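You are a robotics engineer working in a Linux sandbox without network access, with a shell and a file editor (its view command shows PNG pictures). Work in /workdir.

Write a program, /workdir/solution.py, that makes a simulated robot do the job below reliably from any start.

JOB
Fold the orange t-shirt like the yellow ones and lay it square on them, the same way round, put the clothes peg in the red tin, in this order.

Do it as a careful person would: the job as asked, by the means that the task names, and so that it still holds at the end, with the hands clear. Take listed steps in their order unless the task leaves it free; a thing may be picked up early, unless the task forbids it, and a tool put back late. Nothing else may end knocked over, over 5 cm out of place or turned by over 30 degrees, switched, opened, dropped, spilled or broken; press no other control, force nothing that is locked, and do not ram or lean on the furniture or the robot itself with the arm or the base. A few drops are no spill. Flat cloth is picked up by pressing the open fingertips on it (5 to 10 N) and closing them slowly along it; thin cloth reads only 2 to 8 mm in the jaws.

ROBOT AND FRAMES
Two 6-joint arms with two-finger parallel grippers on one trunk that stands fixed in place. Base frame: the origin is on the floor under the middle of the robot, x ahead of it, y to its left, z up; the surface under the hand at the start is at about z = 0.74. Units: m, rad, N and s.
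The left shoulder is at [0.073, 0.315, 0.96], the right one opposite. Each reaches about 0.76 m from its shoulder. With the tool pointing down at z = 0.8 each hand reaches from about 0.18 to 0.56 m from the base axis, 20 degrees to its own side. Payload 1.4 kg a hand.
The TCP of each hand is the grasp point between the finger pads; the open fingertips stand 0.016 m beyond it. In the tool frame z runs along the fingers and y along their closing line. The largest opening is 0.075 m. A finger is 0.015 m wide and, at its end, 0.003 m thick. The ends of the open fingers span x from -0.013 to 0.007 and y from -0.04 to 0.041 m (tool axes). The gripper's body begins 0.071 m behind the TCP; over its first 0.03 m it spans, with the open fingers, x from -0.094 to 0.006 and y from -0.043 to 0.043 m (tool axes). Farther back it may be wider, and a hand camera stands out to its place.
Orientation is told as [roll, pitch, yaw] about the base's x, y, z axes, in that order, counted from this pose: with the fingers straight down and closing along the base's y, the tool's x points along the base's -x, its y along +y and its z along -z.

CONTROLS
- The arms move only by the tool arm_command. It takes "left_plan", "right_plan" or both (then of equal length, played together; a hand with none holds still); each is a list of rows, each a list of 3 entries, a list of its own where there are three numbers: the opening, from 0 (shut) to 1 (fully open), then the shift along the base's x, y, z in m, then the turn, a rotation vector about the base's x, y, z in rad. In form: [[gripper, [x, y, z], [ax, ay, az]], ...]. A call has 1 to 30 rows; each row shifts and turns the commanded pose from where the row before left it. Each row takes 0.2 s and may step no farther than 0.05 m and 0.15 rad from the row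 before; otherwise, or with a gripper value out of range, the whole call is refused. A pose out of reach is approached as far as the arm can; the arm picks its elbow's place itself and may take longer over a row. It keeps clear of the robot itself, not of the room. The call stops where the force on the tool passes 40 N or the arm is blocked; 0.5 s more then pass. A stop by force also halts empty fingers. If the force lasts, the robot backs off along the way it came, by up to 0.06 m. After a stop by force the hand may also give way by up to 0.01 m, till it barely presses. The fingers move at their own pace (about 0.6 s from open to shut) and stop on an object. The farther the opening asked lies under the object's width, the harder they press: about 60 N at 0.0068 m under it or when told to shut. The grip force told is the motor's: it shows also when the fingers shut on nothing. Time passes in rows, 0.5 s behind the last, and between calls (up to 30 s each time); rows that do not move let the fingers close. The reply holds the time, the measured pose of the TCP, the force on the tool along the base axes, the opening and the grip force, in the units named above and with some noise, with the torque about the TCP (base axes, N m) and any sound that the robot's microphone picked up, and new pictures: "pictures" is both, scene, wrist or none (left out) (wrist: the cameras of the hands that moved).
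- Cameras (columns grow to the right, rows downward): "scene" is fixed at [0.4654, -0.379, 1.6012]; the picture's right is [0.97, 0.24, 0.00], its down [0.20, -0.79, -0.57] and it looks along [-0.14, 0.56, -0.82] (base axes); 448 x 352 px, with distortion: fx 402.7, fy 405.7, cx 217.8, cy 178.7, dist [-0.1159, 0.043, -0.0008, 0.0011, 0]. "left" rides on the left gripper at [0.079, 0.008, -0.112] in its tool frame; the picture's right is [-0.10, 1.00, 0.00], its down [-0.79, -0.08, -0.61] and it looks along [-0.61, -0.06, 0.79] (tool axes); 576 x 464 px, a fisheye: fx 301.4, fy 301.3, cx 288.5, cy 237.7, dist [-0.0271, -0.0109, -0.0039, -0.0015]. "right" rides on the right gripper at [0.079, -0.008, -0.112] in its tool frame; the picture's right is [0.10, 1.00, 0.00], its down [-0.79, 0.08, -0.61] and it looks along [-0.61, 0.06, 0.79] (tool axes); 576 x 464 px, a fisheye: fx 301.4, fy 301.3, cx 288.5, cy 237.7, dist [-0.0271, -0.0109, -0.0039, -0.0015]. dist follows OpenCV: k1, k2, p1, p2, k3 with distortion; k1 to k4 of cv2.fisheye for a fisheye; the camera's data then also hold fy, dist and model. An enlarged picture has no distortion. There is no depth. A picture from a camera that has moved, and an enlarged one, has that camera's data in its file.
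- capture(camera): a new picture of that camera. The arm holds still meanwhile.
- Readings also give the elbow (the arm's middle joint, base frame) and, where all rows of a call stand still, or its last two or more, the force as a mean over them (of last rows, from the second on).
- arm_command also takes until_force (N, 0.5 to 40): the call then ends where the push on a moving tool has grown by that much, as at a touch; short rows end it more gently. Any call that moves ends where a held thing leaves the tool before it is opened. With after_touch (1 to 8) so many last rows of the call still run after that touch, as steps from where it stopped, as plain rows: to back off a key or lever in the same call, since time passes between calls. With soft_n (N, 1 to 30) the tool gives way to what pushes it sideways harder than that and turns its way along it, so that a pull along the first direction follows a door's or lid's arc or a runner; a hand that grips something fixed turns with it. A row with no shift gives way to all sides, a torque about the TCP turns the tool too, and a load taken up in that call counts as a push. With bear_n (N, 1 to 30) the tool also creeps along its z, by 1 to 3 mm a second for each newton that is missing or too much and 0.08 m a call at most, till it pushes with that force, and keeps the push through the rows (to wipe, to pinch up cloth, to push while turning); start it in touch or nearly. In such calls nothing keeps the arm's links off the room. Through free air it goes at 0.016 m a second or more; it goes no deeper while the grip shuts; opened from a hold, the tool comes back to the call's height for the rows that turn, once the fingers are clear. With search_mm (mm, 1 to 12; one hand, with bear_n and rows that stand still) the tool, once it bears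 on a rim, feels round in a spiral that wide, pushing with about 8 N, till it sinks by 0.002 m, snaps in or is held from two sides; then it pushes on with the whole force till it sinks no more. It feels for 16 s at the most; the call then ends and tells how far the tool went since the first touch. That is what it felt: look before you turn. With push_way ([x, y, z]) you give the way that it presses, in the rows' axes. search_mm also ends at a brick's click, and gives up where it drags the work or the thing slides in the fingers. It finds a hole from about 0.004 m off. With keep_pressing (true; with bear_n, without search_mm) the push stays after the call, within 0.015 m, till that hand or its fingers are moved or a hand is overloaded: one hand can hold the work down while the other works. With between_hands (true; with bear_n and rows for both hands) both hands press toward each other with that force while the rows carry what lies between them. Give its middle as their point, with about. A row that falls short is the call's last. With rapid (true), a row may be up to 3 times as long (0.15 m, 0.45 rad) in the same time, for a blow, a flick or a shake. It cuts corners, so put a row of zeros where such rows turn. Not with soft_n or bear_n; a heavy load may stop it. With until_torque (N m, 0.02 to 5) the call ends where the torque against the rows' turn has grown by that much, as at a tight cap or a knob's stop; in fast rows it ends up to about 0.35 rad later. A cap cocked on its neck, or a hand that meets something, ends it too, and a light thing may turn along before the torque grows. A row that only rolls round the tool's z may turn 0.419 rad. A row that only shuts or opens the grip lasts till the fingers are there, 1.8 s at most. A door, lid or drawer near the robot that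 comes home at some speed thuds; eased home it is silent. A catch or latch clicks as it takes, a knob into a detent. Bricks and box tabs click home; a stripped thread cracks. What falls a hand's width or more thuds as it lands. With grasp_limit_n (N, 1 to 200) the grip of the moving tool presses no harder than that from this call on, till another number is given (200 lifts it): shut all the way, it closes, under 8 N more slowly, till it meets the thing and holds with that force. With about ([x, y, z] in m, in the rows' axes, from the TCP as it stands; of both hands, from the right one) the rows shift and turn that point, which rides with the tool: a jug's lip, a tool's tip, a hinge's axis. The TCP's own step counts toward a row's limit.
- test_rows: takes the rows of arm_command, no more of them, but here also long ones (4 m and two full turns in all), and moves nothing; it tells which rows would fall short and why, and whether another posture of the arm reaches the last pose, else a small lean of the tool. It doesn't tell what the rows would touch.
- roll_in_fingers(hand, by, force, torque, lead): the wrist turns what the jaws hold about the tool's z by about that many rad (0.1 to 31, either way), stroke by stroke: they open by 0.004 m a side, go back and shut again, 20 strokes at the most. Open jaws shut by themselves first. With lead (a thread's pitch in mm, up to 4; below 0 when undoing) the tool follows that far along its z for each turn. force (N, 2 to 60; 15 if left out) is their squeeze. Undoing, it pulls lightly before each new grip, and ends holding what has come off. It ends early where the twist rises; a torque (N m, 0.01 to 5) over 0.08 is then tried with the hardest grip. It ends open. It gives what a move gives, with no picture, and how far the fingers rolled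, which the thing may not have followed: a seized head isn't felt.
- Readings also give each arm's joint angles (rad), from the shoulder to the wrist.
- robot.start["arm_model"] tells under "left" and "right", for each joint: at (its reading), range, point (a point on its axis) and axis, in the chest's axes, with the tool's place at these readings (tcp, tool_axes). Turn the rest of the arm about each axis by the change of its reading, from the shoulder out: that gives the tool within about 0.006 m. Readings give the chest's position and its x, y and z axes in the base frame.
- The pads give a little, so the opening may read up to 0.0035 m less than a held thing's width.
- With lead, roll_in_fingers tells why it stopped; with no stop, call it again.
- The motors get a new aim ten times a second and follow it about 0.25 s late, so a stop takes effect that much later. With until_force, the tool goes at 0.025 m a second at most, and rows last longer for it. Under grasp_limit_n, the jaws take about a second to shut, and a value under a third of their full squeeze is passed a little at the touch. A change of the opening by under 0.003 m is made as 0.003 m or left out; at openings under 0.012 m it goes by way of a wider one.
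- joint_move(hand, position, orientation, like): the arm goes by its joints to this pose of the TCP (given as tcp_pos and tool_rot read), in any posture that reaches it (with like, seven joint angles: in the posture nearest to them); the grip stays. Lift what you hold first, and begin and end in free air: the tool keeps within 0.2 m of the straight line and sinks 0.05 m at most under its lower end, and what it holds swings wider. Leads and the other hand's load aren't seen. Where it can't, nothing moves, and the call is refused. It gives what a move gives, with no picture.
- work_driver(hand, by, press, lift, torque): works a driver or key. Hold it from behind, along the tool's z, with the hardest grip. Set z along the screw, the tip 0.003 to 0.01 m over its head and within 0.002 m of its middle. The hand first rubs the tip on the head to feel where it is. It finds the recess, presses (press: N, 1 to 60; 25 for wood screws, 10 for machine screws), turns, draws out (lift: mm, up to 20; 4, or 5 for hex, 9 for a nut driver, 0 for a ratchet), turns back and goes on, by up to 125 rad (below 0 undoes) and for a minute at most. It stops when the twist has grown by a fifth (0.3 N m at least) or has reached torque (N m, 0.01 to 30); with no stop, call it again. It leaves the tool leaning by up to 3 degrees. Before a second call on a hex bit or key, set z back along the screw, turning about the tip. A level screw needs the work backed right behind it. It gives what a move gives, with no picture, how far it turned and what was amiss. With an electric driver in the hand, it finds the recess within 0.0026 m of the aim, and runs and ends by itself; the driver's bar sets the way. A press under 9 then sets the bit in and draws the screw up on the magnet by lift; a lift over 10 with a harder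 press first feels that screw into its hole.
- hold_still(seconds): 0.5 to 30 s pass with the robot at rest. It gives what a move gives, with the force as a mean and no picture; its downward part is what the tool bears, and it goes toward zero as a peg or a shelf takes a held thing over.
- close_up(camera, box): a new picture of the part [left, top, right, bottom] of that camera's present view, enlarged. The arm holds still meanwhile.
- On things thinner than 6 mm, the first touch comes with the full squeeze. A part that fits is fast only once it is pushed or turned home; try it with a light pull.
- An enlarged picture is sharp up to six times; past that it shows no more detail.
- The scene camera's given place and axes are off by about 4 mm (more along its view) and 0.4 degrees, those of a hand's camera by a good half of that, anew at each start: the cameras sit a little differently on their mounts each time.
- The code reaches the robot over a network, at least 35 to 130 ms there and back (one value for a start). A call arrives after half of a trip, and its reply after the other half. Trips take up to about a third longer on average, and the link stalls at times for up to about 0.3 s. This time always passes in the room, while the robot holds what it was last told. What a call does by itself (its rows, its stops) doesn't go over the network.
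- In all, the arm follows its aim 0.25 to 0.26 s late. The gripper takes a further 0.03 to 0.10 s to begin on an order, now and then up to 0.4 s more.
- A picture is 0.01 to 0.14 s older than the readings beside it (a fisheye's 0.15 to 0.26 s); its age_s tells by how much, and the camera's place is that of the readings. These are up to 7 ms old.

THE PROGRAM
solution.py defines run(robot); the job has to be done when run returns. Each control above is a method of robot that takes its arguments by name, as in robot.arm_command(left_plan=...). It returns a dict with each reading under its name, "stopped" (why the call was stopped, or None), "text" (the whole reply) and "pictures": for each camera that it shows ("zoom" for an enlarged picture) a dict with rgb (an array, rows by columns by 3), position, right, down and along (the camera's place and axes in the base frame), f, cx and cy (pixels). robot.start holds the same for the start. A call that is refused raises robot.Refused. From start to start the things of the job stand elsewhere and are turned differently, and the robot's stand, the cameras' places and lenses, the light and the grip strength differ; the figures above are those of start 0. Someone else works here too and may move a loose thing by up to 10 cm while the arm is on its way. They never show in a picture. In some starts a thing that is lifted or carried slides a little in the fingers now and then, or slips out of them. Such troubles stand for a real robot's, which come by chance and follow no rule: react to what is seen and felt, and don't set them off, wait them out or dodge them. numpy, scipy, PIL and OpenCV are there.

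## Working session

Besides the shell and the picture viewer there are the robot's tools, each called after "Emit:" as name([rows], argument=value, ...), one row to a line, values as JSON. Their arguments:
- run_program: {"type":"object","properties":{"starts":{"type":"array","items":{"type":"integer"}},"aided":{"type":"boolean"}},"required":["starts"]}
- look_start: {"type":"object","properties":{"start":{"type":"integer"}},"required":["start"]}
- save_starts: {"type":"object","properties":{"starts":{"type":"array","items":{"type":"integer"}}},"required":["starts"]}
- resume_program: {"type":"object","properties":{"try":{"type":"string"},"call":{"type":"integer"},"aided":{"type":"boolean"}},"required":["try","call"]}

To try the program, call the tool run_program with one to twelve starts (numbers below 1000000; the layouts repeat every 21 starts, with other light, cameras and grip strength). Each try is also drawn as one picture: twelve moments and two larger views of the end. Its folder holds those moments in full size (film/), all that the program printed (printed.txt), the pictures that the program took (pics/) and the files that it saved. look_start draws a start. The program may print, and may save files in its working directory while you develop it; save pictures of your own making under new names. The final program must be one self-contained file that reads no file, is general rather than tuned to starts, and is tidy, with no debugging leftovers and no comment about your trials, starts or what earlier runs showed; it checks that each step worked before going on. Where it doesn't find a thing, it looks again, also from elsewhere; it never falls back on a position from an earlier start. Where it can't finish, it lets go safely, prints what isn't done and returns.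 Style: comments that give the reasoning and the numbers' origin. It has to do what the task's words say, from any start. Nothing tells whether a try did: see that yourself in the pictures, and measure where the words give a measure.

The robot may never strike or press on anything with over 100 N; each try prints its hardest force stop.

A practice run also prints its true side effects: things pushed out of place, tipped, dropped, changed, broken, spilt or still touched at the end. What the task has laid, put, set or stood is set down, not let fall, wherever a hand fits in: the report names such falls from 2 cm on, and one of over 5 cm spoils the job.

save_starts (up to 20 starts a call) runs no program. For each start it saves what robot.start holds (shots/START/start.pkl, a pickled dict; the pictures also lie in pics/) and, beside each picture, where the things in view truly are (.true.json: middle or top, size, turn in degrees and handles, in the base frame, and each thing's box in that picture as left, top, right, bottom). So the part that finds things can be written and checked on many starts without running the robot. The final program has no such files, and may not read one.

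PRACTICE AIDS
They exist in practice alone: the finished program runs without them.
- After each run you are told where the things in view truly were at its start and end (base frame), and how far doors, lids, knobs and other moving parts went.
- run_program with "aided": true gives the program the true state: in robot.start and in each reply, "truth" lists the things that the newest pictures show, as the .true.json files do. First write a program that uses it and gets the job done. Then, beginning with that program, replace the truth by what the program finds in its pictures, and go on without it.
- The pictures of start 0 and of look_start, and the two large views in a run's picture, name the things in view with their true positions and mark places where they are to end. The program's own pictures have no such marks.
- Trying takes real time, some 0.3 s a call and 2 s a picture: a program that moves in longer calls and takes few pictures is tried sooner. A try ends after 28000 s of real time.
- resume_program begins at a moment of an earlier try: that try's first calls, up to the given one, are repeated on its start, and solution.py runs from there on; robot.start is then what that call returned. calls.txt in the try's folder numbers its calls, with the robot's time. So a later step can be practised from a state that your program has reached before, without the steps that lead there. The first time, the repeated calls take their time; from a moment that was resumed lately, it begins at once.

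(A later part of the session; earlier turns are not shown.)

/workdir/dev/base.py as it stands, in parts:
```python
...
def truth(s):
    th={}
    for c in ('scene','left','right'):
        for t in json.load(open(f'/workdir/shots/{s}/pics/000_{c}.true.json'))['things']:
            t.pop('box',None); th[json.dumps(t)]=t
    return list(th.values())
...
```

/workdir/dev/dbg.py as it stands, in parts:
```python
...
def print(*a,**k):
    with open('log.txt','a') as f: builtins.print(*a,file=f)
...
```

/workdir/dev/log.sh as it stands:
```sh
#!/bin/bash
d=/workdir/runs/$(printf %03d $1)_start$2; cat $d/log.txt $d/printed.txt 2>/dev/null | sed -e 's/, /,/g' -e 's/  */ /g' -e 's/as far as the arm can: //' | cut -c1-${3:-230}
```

```bash
cd /workdir/dev; cat zs2.py ov.py mock.py mk1.py cmodel.py base.py; ./log.sh 19 1 200
```

```text
"zs2.py RUN starts idxs [W] [kind]: one column per start"
import sys,glob,cv2,numpy as np
W=int(sys.argv[4]) if len(sys.argv)>4 else 280; H=int(W*352/448); kind=sys.argv[5] if len(sys.argv)>5 else 'zoom'
cols=[]
for s in sys.argv[2].split(','):
    fs=sorted(glob.glob(f'/workdir/runs/{int(sys.argv[1]):03d}_start{s}/pics/*{kind}.png')); ims=[]
    for n in sys.argv[3].split(','):
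        try: f=fs[int(n)]; im=cv2.resize(cv2.imread(f),(W,H),interpolation=cv2.INTER_AREA); cv2.putText(im,f's{s} '+f.split('/')[-1][:3],(3,15),0,0.5,(0,0,255),2)
        except IndexError: im=np.zeros((H,W,3),np.uint8)
        ims.append(im)
    cols.append(np.vstack(ims))
cv2.imwrite('/workdir/dev/o.png',np.hstack(cols))
"ov.py RUN starts box(x0,x1,y0,y1,z) idx(list of zoom indices) [W]"
import sys,glob
from base import *
x0,x1,y0,y1,z=map(float,sys.argv[3].split(',')); W=int(sys.argv[5]) if len(sys.argv)>5 else 420
rows=[]
for s in sys.argv[2].split(','):
    fs=sorted(glob.glob(f'/workdir/runs/{int(sys.argv[1]):03d}_start{s}/pics/*zoom.png')); ims=[]
    for n in sys.argv[4].split(','):
        p=loadpic(fs[int(n)][:-4]); res=(y1-y0)/W
        im=grid(ortho(p,z,x0,x1,y0,y1,res),x0,x1,y0,y1,res,0.05); cv2.putText(im,f's{s} {fs[int(n)][-12:-9]}',(40,28),0,0.5,(255,0,0),2); ims.append(im)
    rows.append(ims)
if len(rows[0])==1:
    ims=[r[0] for r in rows]; c=max(1,1400//W)
    if len(ims)>c:
        while len(ims)%c: ims.append(0*ims[0])
    rows=[ims[i:i+c] for i in range(0,len(ims),c)]
save('/workdir/dev/o.png',np.vstack([np.hstack(r) for r in rows]))
"mock.py START: runs solution.py on a kinematic stand-in, to catch errors and tight clearances"
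import sys,os,copy,builtins
from base import load,truth
import f2,cmodel,c4
from c4 import *
class Refused(Exception): pass
class Mock:
    Refused=Refused
    def __init__(s,n):
        s.start=load(n); s.start['truth']=truth(n); s.L={k:v for k,v in s.start.items() if 'joints allow' not in k}; s.L['stopped']=None; s.L['text']=''; s.n=0; s.pics=0
        s.aim={h:(np.array(s.L[h+'_tcp_pos']),Rot.from_euler('xyz',s.L[h+'_tool_rot']).as_matrix()@DOWN) for h in SIDES}; s.q={h:ik(h,*s.aim[h]) for h in SIDES}
    def reply(s):
        for h in SIDES:
            p,R=fk(h,s.q[h]); s.L[h+'_tcp_pos']=p.tolist(); s.L[h+'_tool_rot']=Rot.from_matrix(R@DOWN).as_euler('xyz').tolist()
        s.n+=1; return dict(s.L)
    def arm_command(s,left_plan=None,right_plan=None,**kw):
        pl={h:r for h,r in zip(SIDES,(left_plan,right_plan)) if r}; N={len(r) for r in pl.values()}; assert len(N)==1 and 1<=max(N)<=30; worst={}
        for i in range(max(N)):
            for h,r in pl.items():
                g,d,t=r[i]; assert 0<=g<=1 and np.linalg.norm(d)<=0.05*(3 if kw.get('rapid') else 1) and np.linalg.norm(t)<=0.15*(3 if kw.get('rapid') else 1),r[i]
                s.aim[h]=(s.aim[h][0]+d,rot(t)@s.aim[h][1]); qa=ik(h,*s.aim[h])-SAG; s.q[h]=np.clip(s.q[h],qa-band(s.q[h]),qa+band(s.q[h])); s.L[h+'_width']=max(0.003,g*0.075)
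                s.L[h+'_wrist_force']=[0,0,kw.get('bear_n',0)]
            cf={}
            for h in SIDES: p,R=fk(h,s.q[h]); cf[h]=[np.array(a)[None] for a in f2.conf(h,p+R@TIP,R)]
            for k,v in cmodel.dists(f2.CP,cf,np.zeros(1))[0].items(): worst[k]=min(worst.get(k,9),v[0])
        if 'bear_n' in kw:
            for h in pl:
                p,R=fk(h,s.q[h]); low=(p+R@TIP)[2]-abs(R[2,1])*s.L[h+'_width']/2; p[2]-=np.clip(low-0.746,-0.02,0.03); s.q[h]=ik(h,p,R); s.aim[h]=fk(h,s.q[h]+SAG+band(s.q[h])*np.sign(ik(h,p-0.02*UP,R)-s.q[h]))
        s.L['time']+=0.2*max(N)+0.6
        if min(worst.values())<0.02: builtins.print('      TIGHT',{k:int(v*1000) for k,v in worst.items() if v<0.02},[np.round(fk(h,s.q[h])[0],2).tolist() for h in SIDES])
        return s.reply()
    def joint_move(s,hand,position,orientation,like=None):
        s.aim[hand]=(np.array(position),Rot.from_euler('xyz',orientation).as_matrix()@DOWN); s.q[hand]=ik(hand,*s.aim[hand]); return s.reply()
    def capture(s,camera): s.pics+=1; return s.reply()
    def close_up(s,camera,box): s.pics+=1; r=s.reply(); r['pictures']={'zoom':s.start['pictures'][camera]}; return r
    def hold_still(s,seconds): return s.reply()
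src=open('../solution.py').read().replace("with open('log.txt','a') as f: builtins.print(*a,file=f)","builtins.print(*a)"); g={}; exec(src,g)
if len(sys.argv)>2: exec(open(sys.argv[2]).read(),g)
os.makedirs('/tmp/mock',exist_ok=True); os.chdir('/tmp/mock')
for n in sys.argv[1].split(','):
    m=Mock(int(n)); builtins.print('== start',n); g['run'](m); builtins.print('time',round(m.L['time']),'calls',m.n,'pics',m.pics)
_b=border
def border(m,seen,A,B,span,sign): return np.poly1d([0,0.]) if span[0]<0 or A[0,0]<-0.1 else np.poly1d([0,-0.09]) if sign<0 else np.poly1d([0,0.167 if span[1]<0.3 else 0.09])
def match(pic,G,shape,F,*a,_m=match,**k): return _m(pic,G,shape,F,*a,**k) if a[0][0]==0.22 else (F,0,0)
def outline(pic,G,F,r=0,z=0): return F,np.array([0.225,0.185])
def cloth(pic,G,F,us,vs,z):
    X,U,V=patch(F.at(0,0,z),F.a,us,vs); return (U<0.27)&(abs(V)<0.09),U<9,U,V
def measure(b,F): return F,0.18
def things(r,n): return []
import numpy as np,pickle,os
# capsules in the tool frame: a(3), b(3), r, mirrored?, n
C0=[([-0.003,0.003,0.012],[0.0,0.035,-0.07],0.012,1,5),([-0.005,0.003,0.012],[-0.06,0.03,-0.07],0.012,1,5),
    ([-0.003,0.038,-0.08],[-0.085,0.038,-0.08],0.018,1,4),([-0.085,0.0,-0.085],[-0.005,0.0,-0.085],0.018,0,3),
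    ([-0.044,0,-0.11],[-0.044,0,-0.166],0.04,0,3),([0.079,0,-0.12],[0.075,0,-0.125],0.025,0,2),([0.07,0,-0.125],[-0.01,0,-0.15],0.015,0,4)]
X0=np.r_[np.concatenate([np.r_[a,b,r] for a,b,r,_,_ in C0]),[0.045,0.03,0.045,0.04,0.045,0.05,0.0,0.0,0.0,0.02]]
def spheres(x,h,p,R,P,A,g):
    loc=[];rad=[];op=[]
    for i,(_,_,_,mir,n) in enumerate(C0):
        a,b,r=x[7*i:7*i+3],x[7*i+3:7*i+6],x[7*i+6]; pts=a+(b-a)*np.linspace(0,1,n)[:,None]
        for s in ((1,-1) if mir else (1,)):
            loc.append(pts*[1,s,1]); rad+=[r]*n; op+=[s*mir*(0.0375 if i<2 else x[-1])]*n
    loc=np.concatenate(loc)[None]+g[:,None,None]*np.array(op)[None,:,None]*[0,1,0]
    S=[p[:,None]+np.einsum('nij,nsj->nsi',R,loc)]
    wr,wo,j4r,far,uar,basr,m,fo,uo,_=x[-10:]
    W=p+R@np.array([-0.044,0,-0.166]); sg=1 if h=='left' else -1
    def seg(a,b,n,r): S.append(a[:,None]+(b-a)[:,None]*np.linspace(0,1,n)[None,:,None]); rad.extend([r]*n)
    seg(W,P[:,4]+A[:,4]*wo*sg,3,wr); seg((P[:,3]+P[:,4])/2,P[:,3],2,j4r); nh=len(rad)
    def off(a,b,o): d=np.cross(b-a,A[:,2]); return o*d/np.linalg.norm(d,axis=1)[:,None]
    o=off(P[:,2],P[:,3],fo); seg(P[:,3]+o,P[:,2]+o,8,far); o=off(P[:,1],P[:,2],uo); seg(P[:,2]+o,P[:,1]+o,8,uar)
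    B=P[:,0]*[1,1,0]; seg(B+[0,0,0.87],B+[0,0,0.96],3,basr)
    return np.concatenate(S,1),np.array(rad),nh
def boxd(a,lo,hi):
    e=np.maximum(np.array(lo)-a,a-np.array(hi)); return np.linalg.norm(np.maximum(e,0),axis=-1)+np.minimum(e.max(-1),0)
def dists(x,cf,g):
    out={};S={}
    for h in cf:
        a,r,n=S[h]=spheres(x,h,*cf[h],g)
        dp=(boxd(a[:,:n],[-0.1,-0.436,0.794],[0.164,0.436,0.858])-r[:n]).min(1)
        ds=(np.linalg.norm(a[:,:n-2,None]-a[:,None,-5:],axis=3)-r[:n-2,None]-r[None,-5:]).min((1,2))
        out[h]=np.minimum(dp,ds)
    if len(cf)==2:
        a,r,_=S['left']; b=S['right'][0]
        d2=(a*a).sum(2)[:,:,None]+(b*b).sum(2)[:,None]-2*a@b.transpose(0,2,1)
        out['arms']=(np.sqrt(np.maximum(d2,0))-r[:,None]-r[None]).min((1,2))-x[-4]
    return out,S
if __name__=='__main__':
    from scipy.optimize import least_squares
    data=pickle.load(open('cdata.pkl','rb'))
    cf={h:[np.array([d[3][h][i] for d in data]) for i in range(4)] for h in('left','right')}
    g=np.array([d[1] for d in data]); lab=np.array([d[2] for d in data]); isl=np.array([d[4]=='left' for d in data])
    def res(x):
        o,_=dists(x,cf,g); db=np.where(isl,o['left'],o['right']); da=o['arms']
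        return np.r_[np.where(lab==0,np.minimum(0,np.minimum(da,db)),np.where(lab==1,db,da)),0.15*(x-X0)]
    x=X0
    for fs in (0.02,0.004):
        s=least_squares(res,x,loss='soft_l1',f_scale=fs,max_nfev=30,x_scale=0.01); x=s.x
    print(x[:-10].reshape(-1,7).round(3),x[-10:].round(3)); np.save('cpar.npy',x)
    r=s.fun[:len(data)]
    for k in 'ABCD':
        rr=np.array([a for a,d in zip(r,data) if d[0]==k and (d[2] or a)]); print(k,len(rr),np.percentile(rr*1000,[0,5,25,50,75,95,100]).round(1))
import numpy as np, cv2, pickle, json
from scipy.spatial.transform import Rotation as Rot
DOWN=np.diag([-1.,1.,-1.])
def load(s): return pickle.load(open(f'/workdir/shots/{s}/start.pkl','rb'))
def truth(s):
    th={}
    for c in ('scene','left','right'):
        for t in json.load(open(f'/workdir/shots/{s}/pics/000_{c}.true.json'))['things']:
            t.pop('box',None); th[json.dumps(t)]=t
    return list(th.values())
def loadpic(path):
    p=json.load(open(path+'.json')); p={k:(np.array(v) if isinstance(v,list) else v) for k,v in p.items()}
    p['rgb']=cv2.imread(path+'.png')[:,:,::-1].copy(); return p
def project(p,X):
    d=np.asarray(X,float)-p['position']
    x,y,z=d@p['right'],d@p['down'],d@p['along']
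    fy=p.get('fy',p['f'])
    if p.get('model')=='fisheye':
        r=np.hypot(x,y); t=np.arctan2(r,z); k=p['dist']
        td=t*(1+k[0]*t**2+k[1]*t**4+k[2]*t**6+k[3]*t**8); s=td/np.maximum(r,1e-9)
        u,v=x*s,y*s; ok=t<1.15
    else:
        ok=z>0.01; z=np.where(ok,z,1); u,v=x/z,y/z
        if 'dist' in p and p.get('model')=='radial':
            k1,k2,p1,p2,k3=p['dist']; r2=u*u+v*v; ok=ok&(r2<1.2); g=1+k1*r2+k2*r2**2+k3*r2**3
            u,v=u*g+2*p1*u*v+p2*(r2+2*u*u), v*g+p1*(r2+2*v*v)+2*p2*u*v
    return np.stack([np.where(ok,p['f']*u+p['cx'],-1e4),np.where(ok,fy*v+p['cy'],-1e4)],-1)
def ortho(p,z=0.742,x0=0.0,x1=0.95,y0=-0.7,y1=0.7,res=0.002):
    xs=np.arange(x1,x0,-res); ys=np.arange(y1,y0,-res)
    X,Y=np.meshgrid(xs,ys,indexing='ij')
    uv=project(p,np.stack([X,Y,np.full_like(X,z)],-1)).astype(np.float32)
    return cv2.remap(p['rgb'],uv[...,0],uv[...,1],cv2.INTER_LINEAR)
def grid(im,x0=0.0,x1=0.95,y0=-0.7,y1=0.7,res=0.002,step=0.1):
    im=im.copy(); o=im.copy()
    for x in np.arange(np.ceil(x0/step)*step,x1,step):
        r=int(round((x1-x)/res)); cv2.line(o,(0,r),(im.shape[1],r),(0,255,255),1); cv2.putText(im,f'{x:.2f}',(2,r-2),0,0.35,(255,255,0),1)
    for y in np.arange(np.ceil(y0/step)*step,y1,step):
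        c=int(round((y1-y)/res)); cv2.line(o,(c,0),(c,im.shape[0]),(0,255,255),1); cv2.putText(im,f'{y:.2f}',(c+2,10),0,0.35,(255,255,0),1)
    return cv2.addWeighted(im,0.75,o,0.25,0)
def save(n,im): cv2.imwrite(n,im[:,:,::-1])
{'v0': 0.09,'hr': 0.155,'op': 0.7,'in': 0.028}
 3.9 clear l [298,8,796] r=[0,9,-7] Fz=-0.3 w=38.0 e=[-2,-3,-4] [0,1,0] 
 3.9 clear r [514,-282,865] r=[-1,-33,0] Fz=0.3 w=38.0 e=[-6,-2,-5] [0,1,0] 
 5.0 above l [298,12,761] r=[0,9,-6] Fz=0.8 w=38.0 e=[-2,1,1] [0,0,1] 
 6.8 press l [299,15,746] r=[0,9,-8] Fz=7.3 w=36.9 e=[-1,4,2] [0,0,-1] 
 10.2 jaws l [299,15,746] r=[0,9,-8] Fz=10.3 w=3.2 
 11.2 up l [303,9,763] r=[0,8,-7] Fz=-2.2 w=3.2 e=[3,-2,3] [0,0,0] 
 13.0 pull l [247,24,756] r=[-27,23,-23] Fz=0.5 w=3.2 e=[1,6,-4] [1,-1,0] 
pulled 0.055 F(0.211,-0.061,-4.6)
 16.4 above r [621,-2,762] r=[0,-39,11] Fz=1.1 w=38.0 e=[4,1,2] [0,-1,-1] 
 18.1 press r [622,1,754] r=[0,-40,12] Fz=9.6 w=36.7 e=[5,4,10] [0,-1,1] 
 22.1 jaws r [622,4,754] r=[1,-40,12] Fz=9.2 w=2.5 
 23.5 up r [620,0,760] r=[1,-39,11] Fz=0.0 w=2.5 e=[3,3,0] [1,-1,0] 
L0 0.376
 27.0 lift l [295,106,1068] r=[-8,-18,-17] Fz=-1.9 w=3.2 e=[6,-3,3] [-2,-1,0] 
 27.0 lift r [653,-10,1105] r=[41,-61,-35] Fz=-0.3 w=2.3 e=[0,-1,-10] [-1,2,0] 
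 34.8 lay l [302,83,759] r=[0,-1,-19] Fz=0.9 w=3.2 e=[2,-2,1] [0,0,-1] 
 34.8 lay r [664,-35,768] r=[9,-44,-9] Fz=1.1 w=2.3 e=[-3,0,10] [0,0,0] 
 35.7 jaws l [302,85,758] r=[0,0,-19] Fz=0.2 w=26.3 
 35.7 jaws r [668,-34,768] r=[10,-45,-10] Fz=1.5 w=26.5 
 40.3 park l [297,365,950] r=[1,1,0] Fz=-1.7 w=26.3 e=[-3,5,0] [1,1,0] 
 40.3 park r [223,-527,931] r=[0,-2,-52] Fz=-2.1 w=26.5 e=[3,-7,1] [-1,-1,0] 
STRIP right [-0.081 -0.066] left [0.102 0.088] width [0.182 0.153] hem [0.009 0. ] end 0.456
corners [[0.013,0.038],[0.012,-0.024],[0.345,0.079],[0.358,-0.065],[0.44,-0.022]]
 45.4 go l [469,12,799] r=[-1,-37,-108] Fz=0.5 w=52.2 e=[-7,-1,-1] [1,1,-1] 
 45.4 go r [441,-91,799] r=[1,-39,72] Fz=0.7 w=52.4 e=[-2,2,-1] [-1,1,0] 
 46.5 above l [476,14,766] r=[0,-38,-107] Fz=1.7 w=52.2 e=[0,1,1] [0,0,1] 
 46.5 above r [442,-92,764] r=[0,-40,71] Fz=2.2 w=52.4 e=[0,1,-1] [0,0,-1] 
 48.3 press l [477,13,750] r=[1,-38,-108] Fz=8.6 w=52.2 e=[1,0,4] [0,0,0] 
 48.3 press r [446,-91,754] r=[-1,-40,74] Fz=8.7 w=52.4 e=[4,1,7] [0,-1,1] 
 53.4 jaws l [476,12,751] r=[0,-39,-109] Fz=4.4 w=13.7 stopped in row 10 (right hand): the held thing left the tool; the commanded pose is now the measured one
 53.4 jaws r [447,-90,756] r=[-2,-41,74] Fz=4.3 w=13.7 stopped in row 10 (right hand): the held thing left the tool; the commanded pose is now the measured one
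 54.7 jaws l [476,11,752] r=[0,-39,-109] Fz=2.6 w=5.2 
 54.7 jaws r [446,-89,756] r=[-2,-41,75] Fz=2.3 w=4.9 
 55.6 up l [477,12,758] r=[0,-38,-108] Fz=-1.0 w=5.2 e=[0,-1,-2] [0,0,0] 
 55.6 up r [446,-92,760] r=[-1,-41,72] Fz=-1.7 w=4.9 e=[4,1,0] [0,-1,0] 
 59.3 lift l [476,17,1025] r=[18,-41,-120] Fz=-0.7 w=5.2 e=[-2,0,-5] [0,0,-1] 
 59.3 lift r [438,-94,1028] r=[1,-45,73] Fz=-2.6 w=4.9 e=[-2,3,-2] [0,0,1] 
 62.3 carry l [478,357,1041] r=[16,-9,-109] Fz=-3.9 w=5.0 e=[-4,-6,1] [-1,1,0] 
 62.3 carry r [445,249,1039] r=[-5,-66,78] Fz=-3.3 w=4.9 e=[-5,0,-1] [0,1,0] 
 unreachable left [0.446 0.374 0.98 ] 0.001
 unreachable left [0.434 0.377 0.971] 0.002
 unreachable left [0.425 0.38 0.96 ] 0.001
 unreachable left [0.415 0.383 0.95 ] 0.0
 63.9 lay l [465,362,996] r=[8,-12,-108] Fz=0.1 w=5.0 e=[201,-64,189] [-25,24,-19] !! s far as the arm can: row 5 (row 5: joint 4,6 at its end (1 is at the shoulder); short by 0.014 m and 0.035 rad)
 63.9 lay r [426,259,984] r=[-1,-60,75] Fz=1.5 w=4.9 e=[195,-53,177] [-3,-11,-12] 
 67.9 lay+ l [285,417,817] r=[32,18,-89] Fz=4.1 w=5.0 e=[20,-9,10] [1,-5,-3] !! s far as the arm can: row 17 (row 17: joint 3 at its end (1 is at the shoulder); short by 0.017 m and 0.052 rad)
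 67.9 lay+ r [246,311,853] r=[21,-62,65] Fz=-0.9 w=4.9 e=[15,-1,46] [3,-2,-3] 
 68.7 lay+ l [282,419,816] r=[32,18,-89] Fz=2.6 w=5.0 e=[18,-7,9] [1,-5,-3] !! s far as the arm can: row 1 (row 1: joint 3 at its end (1 is at the shoulder); short by 0.011 m and 0.087 rad)
 68.7 lay+ r [241,312,833] r=[21,-61,65] Fz=0.7 w=4.9 e=[9,0,26] [3,-2,-2] 
 74.7 jaws l [282,435,826] r=[34,22,-85] Fz=0.3 w=34.0 
 74.7 jaws r [233,309,829] r=[23,-60,65] Fz=1.0 w=33.8 
 75.4 off l [281,436,827] r=[34,22,-84] Fz=-2.1 w=34.0 e=[10,-15,-105] [0,-2,0] !! s far as the arm can: row 1 (row 1: joint 3 at its end (1 is at the shoulder); short by 0.014 m and 0.07 rad)
 75.4 off r [226,307,825] r=[23,-59,66] Fz=1.0 w=33.8 e=[2,21,-107] [0,0,0] 
 77.2 off+ l [276,457,941] r=[35,23,-83] Fz=-1.7 w=34.0 e=[4,6,9] [2,-2,1] 
 77.2 off+ r [219,286,929] r=[23,-57,67] Fz=-1.3 w=33.8 e=[-5,0,-3] [-1,1,1] 
 83.0 away r [210,-525,930] r=[-1,0,-53] Fz=-1.9 w=33.8 e=[-10,-5,0] [-1,1,-1] 
 83.0 away l [265,18,987] r=[0,-6,-68] Fz=-2.3 w=34.0 e=[-5,-2,-3] [-1,1,0] 
outline F(0.342,0.362,-9.1) [0.273,0.198] fill 0.958
FINAL [-0.004 0.02 ] 7 [0.273 0.198]
```

```bash
cd /workdir/dev; python3 zs2.py 19 1,6,17,19,9,2 -6,-5,-4,-3,-2,-1 300; for s in 1 3 4 6 8 11 13 17 19 7 9 2; do echo == $s; ./log.sh 19 $s | grep -E "STRIP|FINAL|!!|corners|v0"; done
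```

```text
== 1
{'v0': 0.09,'hr': 0.155,'op': 0.7,'in': 0.028}
STRIP right [-0.081 -0.066] left [0.102 0.088] width [0.182 0.153] hem [0.009 0. ] end 0.456
corners [[0.013,0.038],[0.012,-0.024],[0.345,0.079],[0.358,-0.065],[0.44,-0.022]]
 63.9 lay l [465,362,996] r=[8,-12,-108] Fz=0.1 w=5.0 e=[201,-64,189] [-25,24,-19] !! s far as the arm can: row 5 (row 5: joint 4,6 at its end (1 is at the shoulder); short by 0.014 m and 0.035 rad)
 67.9 lay+ l [285,417,817] r=[32,18,-89] Fz=4.1 w=5.0 e=[20,-9,10] [1,-5,-3] !! s far as the arm can: row 17 (row 17: joint 3 at its end (1 is at the shoulder); short by 0.017 m and 0.052 rad)
 68.7 lay+ l [282,419,816] r=[32,18,-89] Fz=2.6 w=5.0 e=[18,-7,9] [1,-5,-3] !! s far as the arm can: row 1 (row 1: joint 3 at its end (1 is at the shoulder); short by 0.011 m and 0.087 rad)
 75.4 off l [281,436,827] r=[34,22,-84] Fz=-2.1 w=34.0 e=[10,-15,-105] [0,-2,0] !! s far as the arm can: row 1 (row 1: joint 3 at its end (1 is at the shoulder); short by 0.014 m and 0.07 rad)
FINAL [-0.004 0.02 ] 7 [0.273 0.198]
== 3
{'v0': 0.09,'hr': 0.165,'op': 1.0,'in': 0.028}
STRIP right [-0.083 -0.076] left [0.102 0.089] width [0.185 0.166] hem [0.015 0.004] end 0.458
corners [[0.009,0.052],[0.007,-0.028],[0.334,0.072],[0.341,-0.059],[0.43,0.001]]
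FINAL [-0.01 0.001] 1 [0.228 0.219]
== 4
{'v0': 0.09,'hr': 0.175,'op': 0.7,'in': 0.038}
STRIP right [-0.084 -0.097] left [0.096 0.089] width [0.179 0.187] hem [0.003 0.004] end 0.456
corners [[0.01,0.032],[0.016,-0.014],[0.355,0.063],[0.354,-0.052],[0.439,-0.002]]
FINAL [-0.016 0.016] 7 [0.258 0.205]
== 6
{'v0': 0.09,'hr': 0.155,'op': 1.0,'in': 0.038}
STRIP right [-0.092 -0.081] left [0.088 0.088] width [0.18 0.169] hem [0.006 0.012] end 0.452
corners [[0.009,0.031],[0.006,-0.044],[0.334,0.077],[0.364,-0.054],[0.433,-0.008]]
FINAL [-0.017 -0.002] 1 [0.224 0.196]
== 8
{'v0': 0.09,'hr': 0.165,'op': 0.7,'in': 0.028}
STRIP right [-0.09 -0.09] left [0.083 0.087] width [0.173 0.177] hem [0.004 0. ] end 0.462
corners [[0.012,0.032],[0.014,-0.01],[0.357,0.069],[0.359,-0.057],[0.439,0.012]]
FINAL [-0.013 0.009] 1 [0.257 0.207]
== 11
{'v0': 0.09,'hr': 0.175,'op': 1.0,'in': 0.028}
 19.6 press r [614,-12,747] r=[0,-36,25] Fz=6.5 w=38.1 e=[2,3,3] [0,0,1] !! s far as the arm can: row 6 (row 6: the arm would meet the other arm; short by 0.011 m and 0.035 rad)
STRIP right [-0.084 -0.075] left [0.086 0.074] width [0.17 0.148] hem [-0.015 0.012] end 0.458
corners [[0.012,0.02],[0.017,-0.043],[0.333,0.1],[0.359,-0.057],[0.436,-0.009]]
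FINAL [-0.015 -0.006] 5 [0.268 0.197]
== 13
{'v0': 0.09,'hr': 0.155,'op': 0.7,'in': 0.038}
 22.1 press r [624,4,755] r=[0,-40,14] Fz=1.4 w=38.0 e=[6,2,11] [1,-1,-1] !! s far as the arm can: row 2 (row 2: the arm would meet the other arm; short by 0.004 m and 0.017 rad)
STRIP right [-0.08 -0.06] left [0.099 0.085] width [0.179 0.145] hem [0.007 0.004] end 0.45
corners [[-0.006,0.022],[-0.007,-0.038],[0.317,0.091],[0.339,-0.066],[0.419,-0.023]]
FINAL [-0.001 0.01 ] 5 [0.221 0.182]
== 17
{'v0': 0.09,'hr': 0.165,'op': 1.0,'in': 0.038}
STRIP right [-0.081 -0.084] left [0.101 0.091] width [0.182 0.175] hem [0.022 0.013] end 0.462
corners [[-0.017,0.035],[-0.009,-0.023],[0.327,0.07],[0.325,-0.069],[0.413,0.012]]
 87.0 off l [258,400,880] r=[33,23,-94] Fz=1.3 w=33.7 e=[-10,-3,-52] [-2,7,0] !! s far as the arm can: row 5 (row 5: the arm would meet the robot's body; short by 0.006 m and 0.052 rad)
 87.7 off+ l [258,401,880] r=[33,23,-94] Fz=1.4 w=33.7 e=[-10,-3,-52] [-2,7,0] !! s far as the arm can: row 1 (row 1: the arm would meet the robot's body; short by 0.009 m and 0.105 rad)
 88.5 off+ l [258,400,880] r=[33,23,-94] Fz=0.8 w=33.7 e=[-10,-3,-52] [-2,7,0] !! s far as the arm can: row 1 (row 1: the arm would meet the robot's body; short by 0.008 m and 0.105 rad)
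FINAL [-0.006 0.025] 6 [0.217 0.243]
== 19
{'v0': 0.09,'hr': 0.175,'op': 0.7,'in': 0.028}
STRIP right [-0.085 -0.081] left [0.098 0.086] width [0.183 0.167] hem [0.069 0.015] end 0.45
corners [[-0.023,0.039],[-0.022,-0.008],[0.307,0.085],[0.31,-0.046],[0.403,-0.004]]
FINAL [-0.001 0.02 ] 11 [0.232 0.228]
== 7
{'v0': 0.09,'hr': 0.155,'op': 1.0,'in': 0.028}
STRIP right [-0.08 -0.062] left [0.104 0.086] width [0.184 0.149] hem [0.009 0.008] end 0.454
corners [[0.0,0.046],[0.0,-0.006],[0.332,0.091],[0.339,-0.059],[0.43,-0.018]]
FINAL [-0.001 -0.002] 8 [0.215 0.194]
== 9
{'v0': 0.09,'hr': 0.165,'op': 0.7,'in': 0.038}
 44.9 jaws r [658,-35,763] r=[8,-43,-9] Fz=0.7 w=26.4 !! s far as the arm can: row 1 (row 1: the arm can't take that pose from this posture; short by 0.0 m and 0.052 rad)
STRIP right [-0.07 -0.084] left [0.107 0.097] width [0.177 0.181] hem [0.001 0.008] end 0.448
corners [[0.01,0.068],[0.006,-0.004],[0.343,0.072],[0.347,-0.047],[0.429,-0.016]]
FINAL [-0.004 0.003] -2 [0.22 0.206]
== 2
{'v0': 0.09,'hr': 0.175,'op': 1.0,'in': 0.038}
STRIP right [-0.06 -0.102] left [0.102 0.077] width [0.162 0.179] hem [0.03 0.015] end 0.454
corners [[0.005,0.013],[0.057,0.025],[0.328,0.048],[0.324,-0.03],[0.421,0.016]]
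FINAL [-0. -0.012] -5 [0.215 0.196]
```

View /workdir/dev/o.png

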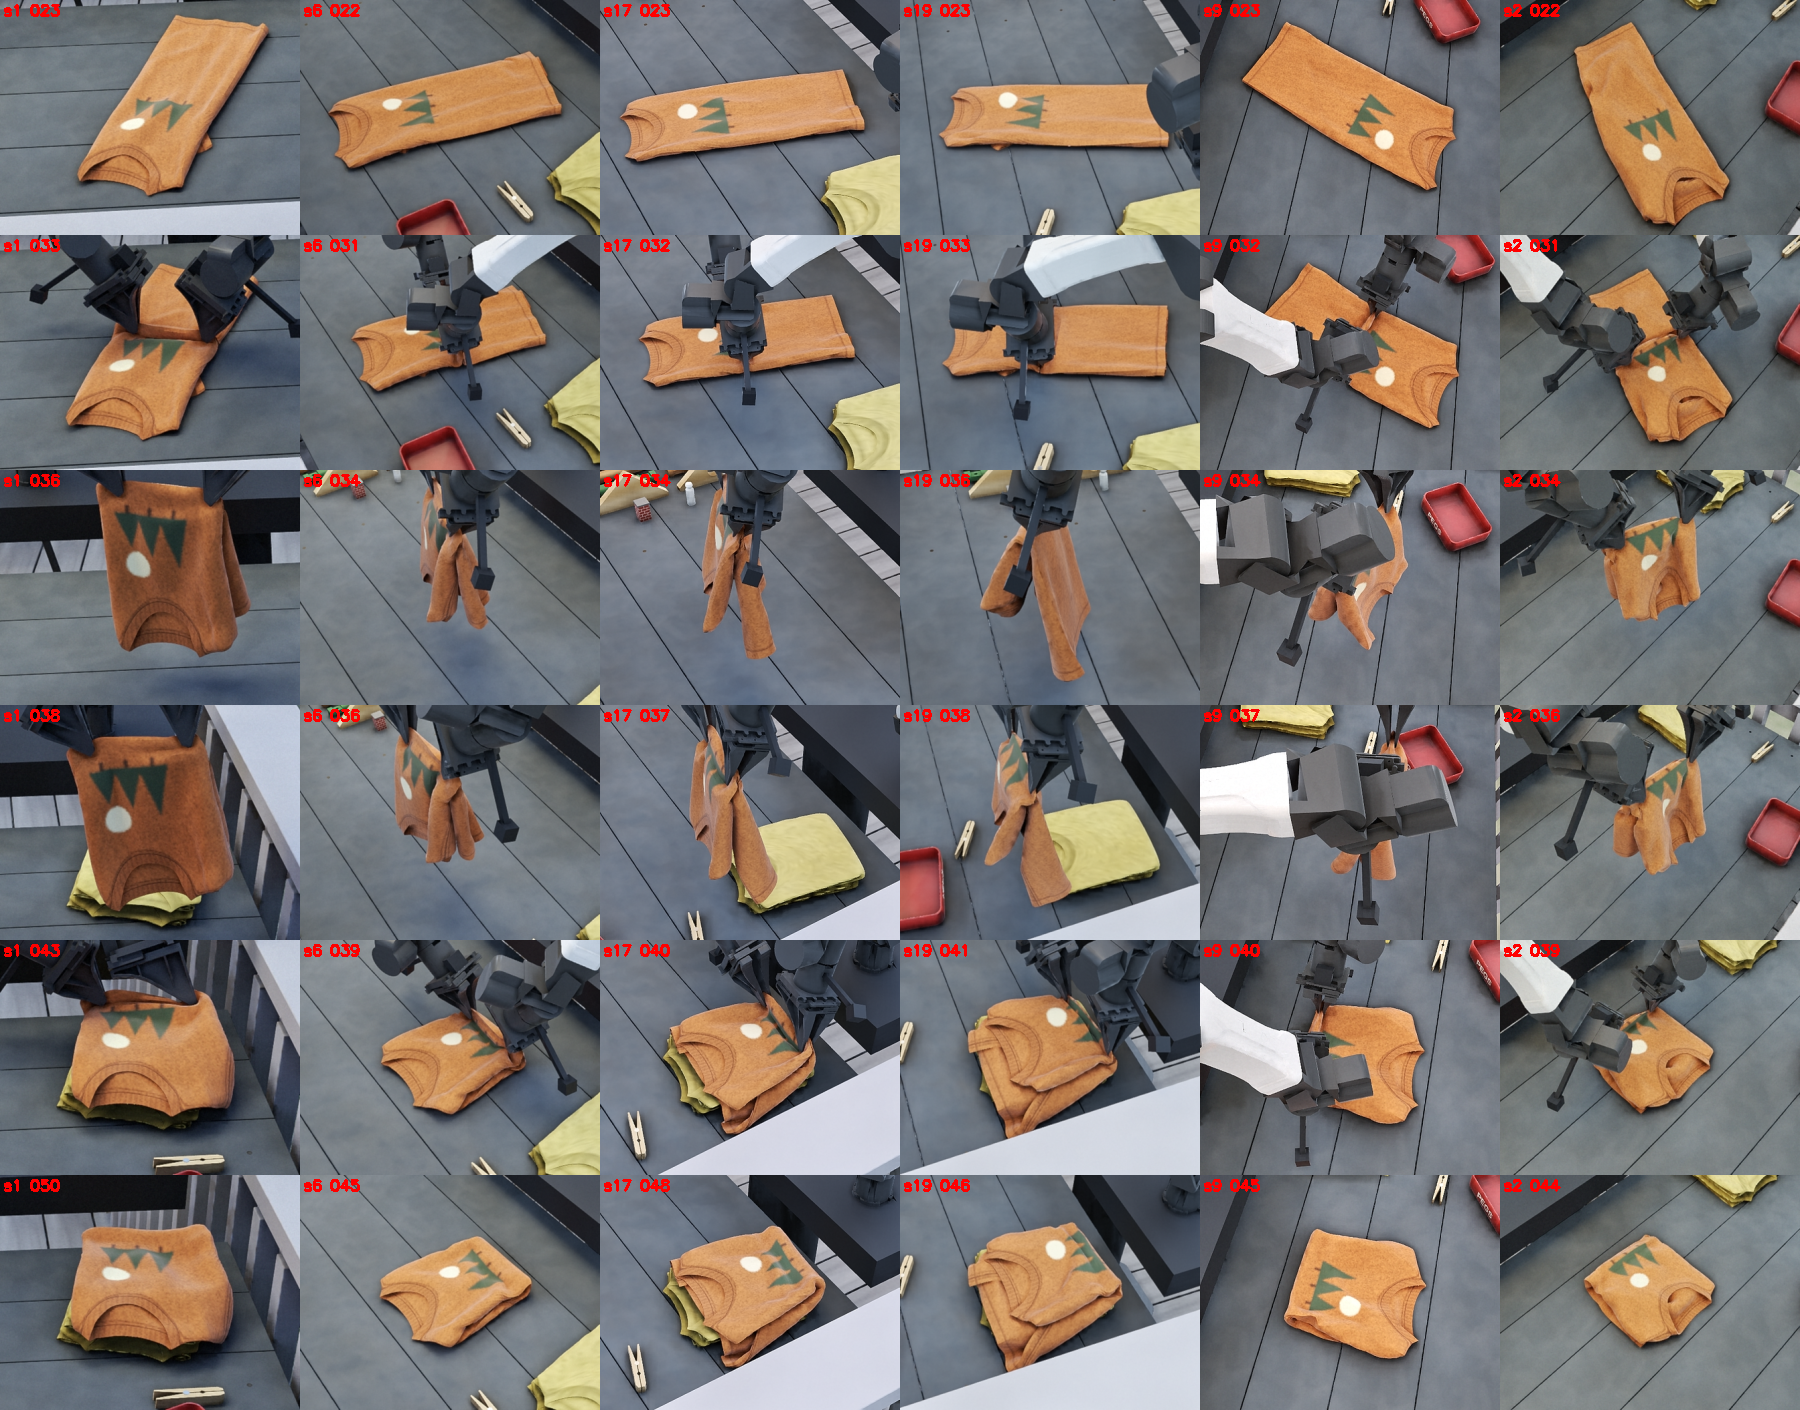

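```bash
cd /workdir/dev; python3 zs2.py 19 4,8,17,3 -4,-3,-2,-1 448; for s in 4 8 17 3 7 13 6 9 2; do echo == $s; ./log.sh 19 $s | grep -E " up | carry | lay " | tail -6 | cut -c1-110; done
```

```text
== 4
 68.3 up l [476,0,757] r=[1,-38,-110] Fz=0.1 w=7.5 e=[2,-2,-3] [0,0,0] 
 68.3 up r [437,-98,760] r=[0,-40,71] Fz=-2.9 w=7.3 e=[-1,2,0] [0,0,0] 
 75.7 carry l [463,372,1041] r=[17,-12,-92] Fz=-3.2 w=7.5 e=[-1,1,1] [0,0,0] 
 75.7 carry r [465,259,1041] r=[-36,-71,125] Fz=-1.8 w=7.0 e=[-3,3,1] [0,1,0] 
 80.9 lay l [240,360,805] r=[-5,-6,-87] Fz=0.6 w=7.3 e=[3,-4,-2] [-1,-1,1] 
 80.9 lay r [245,251,816] r=[19,-60,86] Fz=2.1 w=6.7 e=[4,3,9] [1,-1,-1] 
== 8
 68.0 up l [472,3,758] r=[0,-38,-108] Fz=-0.9 w=7.4 e=[0,-2,-2] [0,0,0] 
 68.0 up r [439,-108,761] r=[-1,-40,73] Fz=-2.5 w=6.5 e=[3,1,1] [0,-1,0] 
 75.0 carry l [481,348,1041] r=[18,-12,-96] Fz=-2.3 w=7.1 e=[2,-4,1] [-1,0,0] 
 75.0 carry r [465,224,1034] r=[-18,-68,105] Fz=-2.7 w=6.5 e=[-9,-1,-6] [-1,2,0] 
 80.3 lay l [254,359,809] r=[-5,-6,-91] Fz=-0.1 w=7.1 e=[2,-1,2] [-1,-1,1] 
 80.3 lay r [254,236,816] r=[20,-60,82] Fz=1.2 w=6.2 e=[6,3,9] [1,-1,0] 
== 17
 67.3 up l [489,3,758] r=[0,-38,-109] Fz=-1.8 w=7.9 e=[1,0,-2] [0,0,0] 
 67.3 up r [456,-100,759] r=[-1,-40,72] Fz=-1.7 w=8.5 e=[3,-1,-1] [0,-1,0] 
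 74.0 carry l [481,329,1040] r=[19,-10,-106] Fz=1.8 w=7.7 e=[2,-7,0] [-1,0,-1] 
 74.0 carry r [452,222,1036] r=[-5,-63,83] Fz=-3.3 w=8.5 e=[-4,0,-4] [-1,1,0] 
 79.1 lay l [259,373,806] r=[16,6,-99] Fz=1.6 w=7.7 e=[-4,-5,-1] [-2,0,1] 
 79.1 lay r [245,267,816] r=[21,-60,72] Fz=2.4 w=8.4 e=[4,3,9] [1,-1,0] 
== 3
 66.5 up l [486,11,756] r=[1,-38,-109] Fz=-1.2 w=7.0 e=[5,-1,-4] [-1,-1,0] 
 66.5 up r [448,-98,763] r=[-1,-41,72] Fz=-2.7 w=6.9 e=[4,2,3] [0,-1,0] 
 71.8 carry l [528,34,1043] r=[15,-52,-102] Fz=-1.4 w=7.0 e=[-2,1,3] [0,0,-1] 
 71.8 carry r [534,-89,1041] r=[-17,-45,101] Fz=-3.7 w=6.7 e=[4,5,1] [1,0,-1] 
 77.5 lay l [315,30,768] r=[-6,-38,-86] Fz=2.0 w=7.0 e=[5,-4,3] [-1,-1,0] 
 77.5 lay r [312,-92,770] r=[14,-43,93] Fz=1.7 w=6.7 e=[2,1,5] [1,-1,1] 
== 7
 70.2 up l [485,10,762] r=[1,-38,-109] Fz=-2.1 w=7.7 e=[4,-2,2] [-1,-1,0] 
 70.2 up r [449,-88,761] r=[0,-41,72] Fz=-2.2 w=7.4 e=[1,4,1] [1,0,0] 
 77.0 carry l [480,360,1041] r=[17,-14,-89] Fz=-3.3 w=7.4 e=[0,-5,1] [0,0,0] 
 77.0 carry r [485,249,1031] r=[-55,-69,146] Fz=-1.5 w=7.1 e=[-7,0,-9] [-1,2,0] 
 82.5 lay l [269,338,806] r=[-5,-7,-83] Fz=0.4 w=7.1 e=[8,-4,-1] [-2,-1,1] 
 82.5 lay r [283,230,818] r=[18,-61,92] Fz=0.8 w=7.1 e=[10,4,11] [2,-2,0] 
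== 13
 66.5 up l [479,10,759] r=[1,-38,-108] Fz=-3.0 w=7.0 e=[2,-2,-1] [0,-1,0] 
 66.5 up r [448,-89,761] r=[-1,-41,73] Fz=-1.0 w=7.0 e=[4,2,1] [0,-1,0] 
 73.2 carry l [486,343,1038] r=[16,-16,-90] Fz=-1.2 w=6.7 e=[-2,-5,-2] [-2,1,-1] 
 73.2 carry r [492,232,1037] r=[-51,-68,142] Fz=-2.2 w=7.0 e=[-6,0,-3] [-1,1,0] 
 78.4 lay l [265,325,812] r=[-5,-7,-84] Fz=-0.3 w=6.7 e=[3,-3,5] [-2,-1,0] 
 78.4 lay r [278,219,816] r=[18,-61,92] Fz=1.5 w=6.7 e=[5,6,9] [2,-2,0] 
== 6
 68.2 up l [477,-1,759] r=[0,-38,-108] Fz=-0.6 w=8.0 e=[1,-2,-1] [0,0,0] 
 68.2 up r [447,-101,761] r=[0,-41,73] Fz=-2.0 w=8.0 e=[2,2,1] [1,-1,0] 
 73.7 carry l [529,28,1046] r=[16,-52,-103] Fz=-2.8 w=7.8 e=[-1,0,6] [0,-1,-1] 
 73.7 carry r [532,-80,1047] r=[-18,-45,101] Fz=-2.7 w=7.8 e=[2,8,7] [1,-1,0] 
 79.5 lay l [316,22,769] r=[-6,-39,-86] Fz=1.4 w=7.8 e=[5,-6,4] [-1,-1,0] 
 79.5 lay r [315,-85,767] r=[13,-43,94] Fz=2.1 w=7.8 e=[4,3,2] [2,-1,1] 
== 9
 66.6 up l [481,11,760] r=[1,-38,-111] Fz=-1.4 w=7.5 e=[2,-1,0] [0,-1,0] 
 66.6 up r [444,-90,760] r=[0,-40,71] Fz=-1.8 w=7.0 e=[1,-1,0] [0,0,0] 
 71.9 carry l [531,28,1044] r=[16,-52,-103] Fz=-2.8 w=7.2 e=[1,0,4] [0,-1,-1] 
 71.9 carry r [527,-87,1040] r=[-16,-45,102] Fz=-4.0 w=6.7 e=[-3,1,0] [1,0,1] 
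 77.7 lay l [311,25,768] r=[-6,-39,-86] Fz=3.2 w=7.2 e=[8,-3,3] [-1,-1,1] 
 77.7 lay r [308,-83,769] r=[13,-43,94] Fz=1.1 w=6.7 e=[5,5,4] [2,-1,1] 
== 2
 69.7 up l [495,0,759] r=[1,-38,-113] Fz=-1.6 w=3.6 e=[2,1,-1] [0,0,0] 
 69.7 up r [455,-98,761] r=[-1,-41,69] Fz=-0.9 w=7.0 e=[3,3,1] [0,-1,1] 
 74.9 carry l [534,25,1044] r=[17,-52,-103] Fz=-2.7 w=3.6 e=[4,-3,4] [0,-1,0] 
 74.9 carry r [528,-88,1043] r=[-16,-44,101] Fz=-4.0 w=6.7 e=[-2,0,3] [0,0,0] 
 80.5 lay l [316,23,768] r=[-6,-39,-86] Fz=2.5 w=3.4 e=[6,-5,3] [-1,-1,0] 
 80.5 lay r [317,-87,770] r=[13,-43,93] Fz=1.7 w=6.7 e=[7,1,5] [2,-1,0] 
```

View /workdir/dev/o.png

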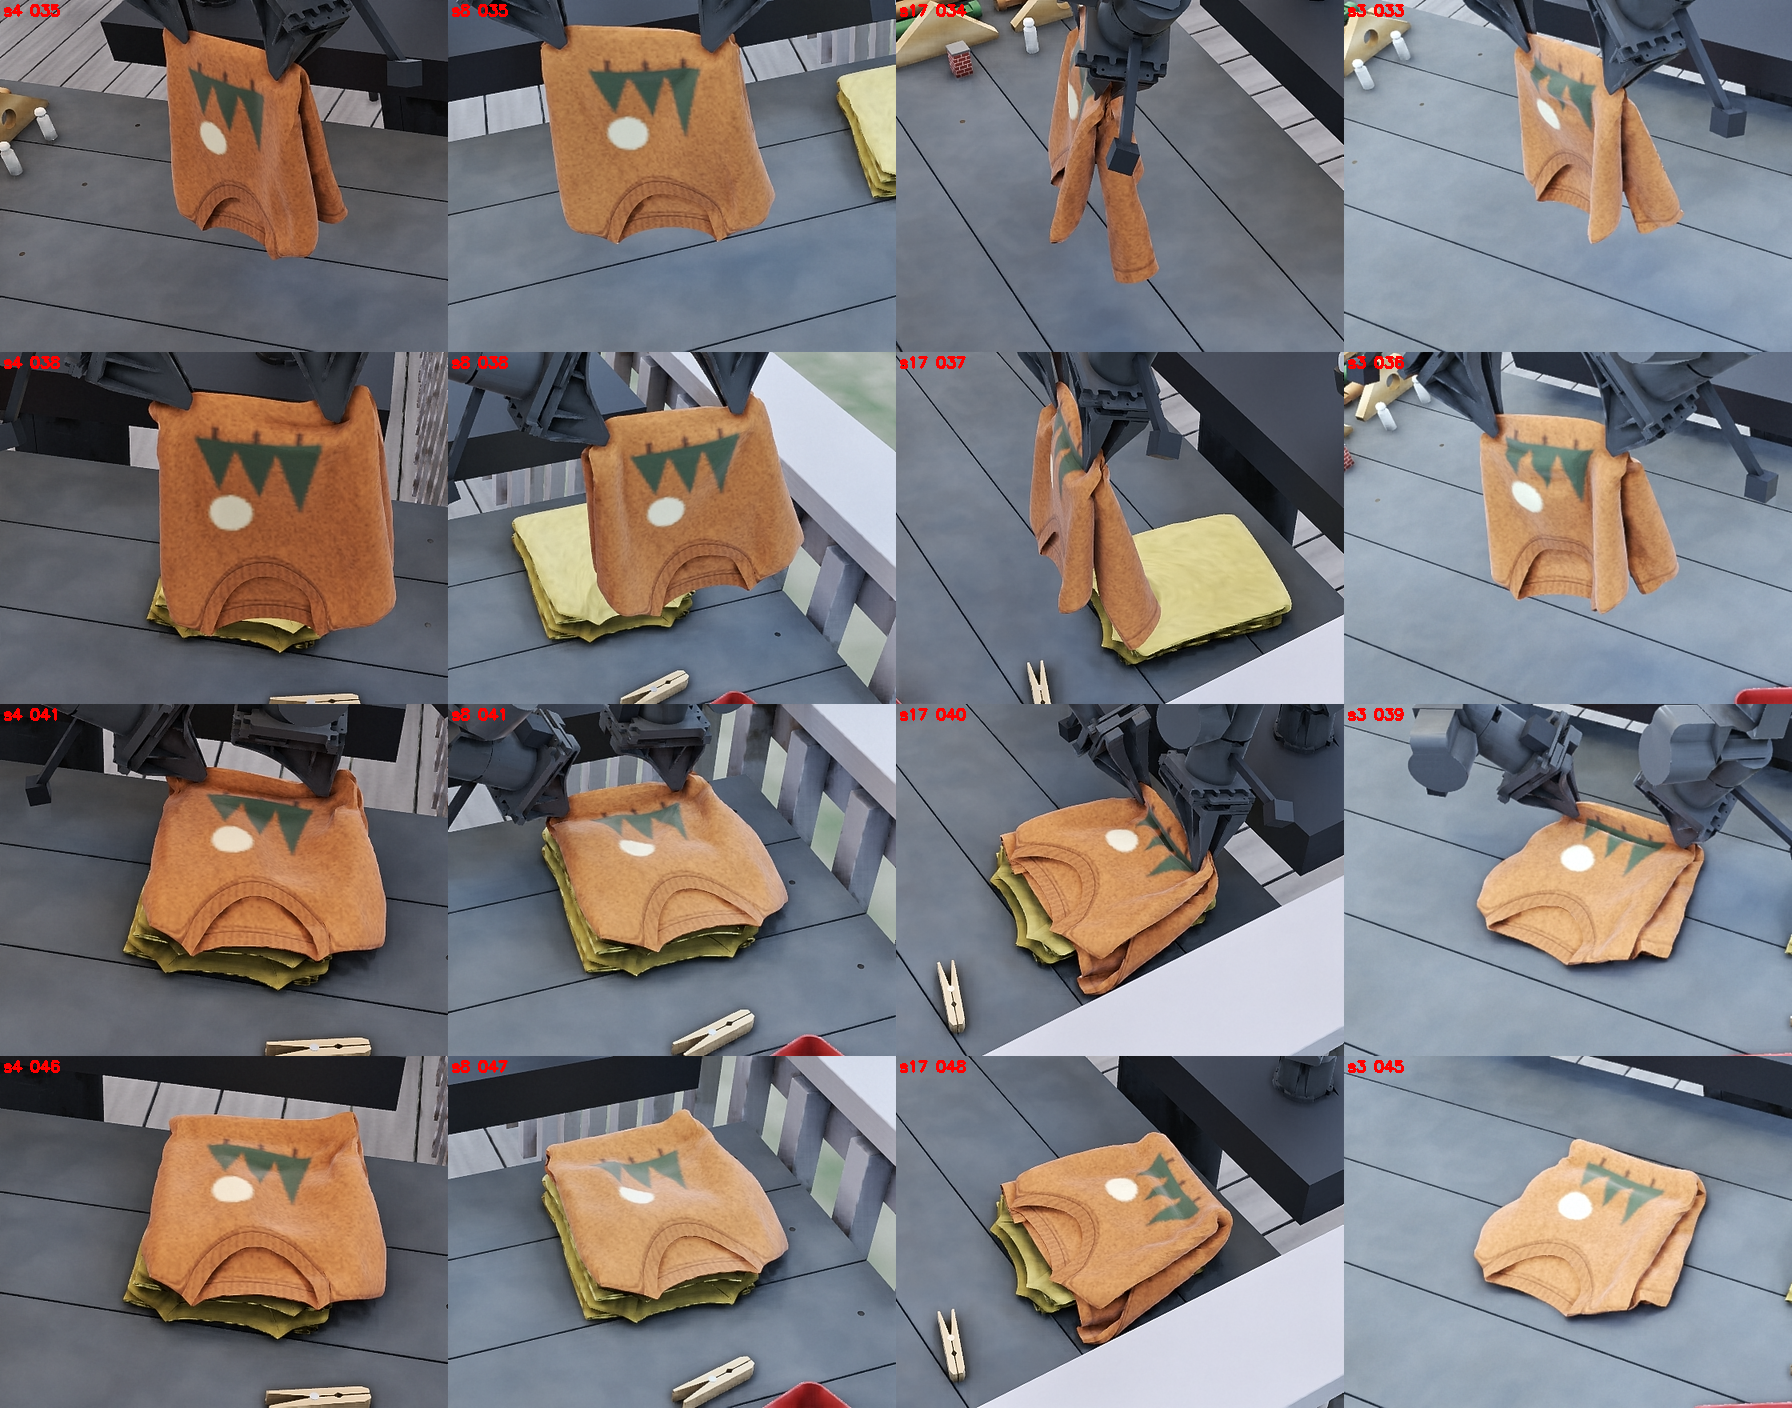

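```bash
cd /workdir/dev; ls ../runs/019_start4 ../runs/019_start4/pics | head -30; python3 -c "
from base import *
for t in truth(4):
    if t['name'].startswith(('orange','folded')): print(t)
"; ls ../runs/019_start4/pics/*true* 2>/dev/null | head -3
```

```text
../runs/019_start4:
calls.txt
film
film.png
log.txt
pics
printed.txt
solution.py

../runs/019_start4/pics:
000_left.json
000_left.png
000_right.json
000_right.png
000_scene.json
000_scene.png
009_zoom.json
009_zoom.png
024_zoom.json
024_zoom.png
025_scene.json
025_scene.png
033_zoom.json
033_zoom.png
035_zoom.json
035_zoom.png
038_zoom.json
038_zoom.png
041_zoom.json
041_zoom.png
{'name': 'orange t-shirt', 'centre': [0.492, -0.098, 0.742], 'corners': [[0.56, 0.171, 0.743], [0.234, 0.025, 0.742], [0.294, -0.303, 0.742], [0.65, -0.326, 0.743]], 'top_z': 0.749, 'own_corners': [[0.234, 0.025, 0.742], [0.294, -0.303, 0.742], [0.65, -0.326, 0.743], [0.56, 0.171, 0.743]], 'lies_open': 1.0, 'neck': [0.692, -0.062, 0.742]}
{'name': 'folded yellow t-shirt', 'centre': [0.336, 0.309, 0.771], 'size': [0.189, 0.229, 0.021], 'yaw': -88.0, 'tilt': 0, 'foot_top_z': [0.761, 0.782]}
{'name': 'folded yellow t-shirt', 'centre': [0.347, 0.302, 0.75], 'size': [0.189, 0.229, 0.021], 'yaw': -90.0, 'tilt': 0, 'foot_top_z': [0.738, 0.762]}
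```

```bash
cd /workdir/dev; python3 ov.py 19 4,8,7,13,17,1 0.16,0.54,0.12,0.5,0.795 -1 460
```

```text
(no output)
```

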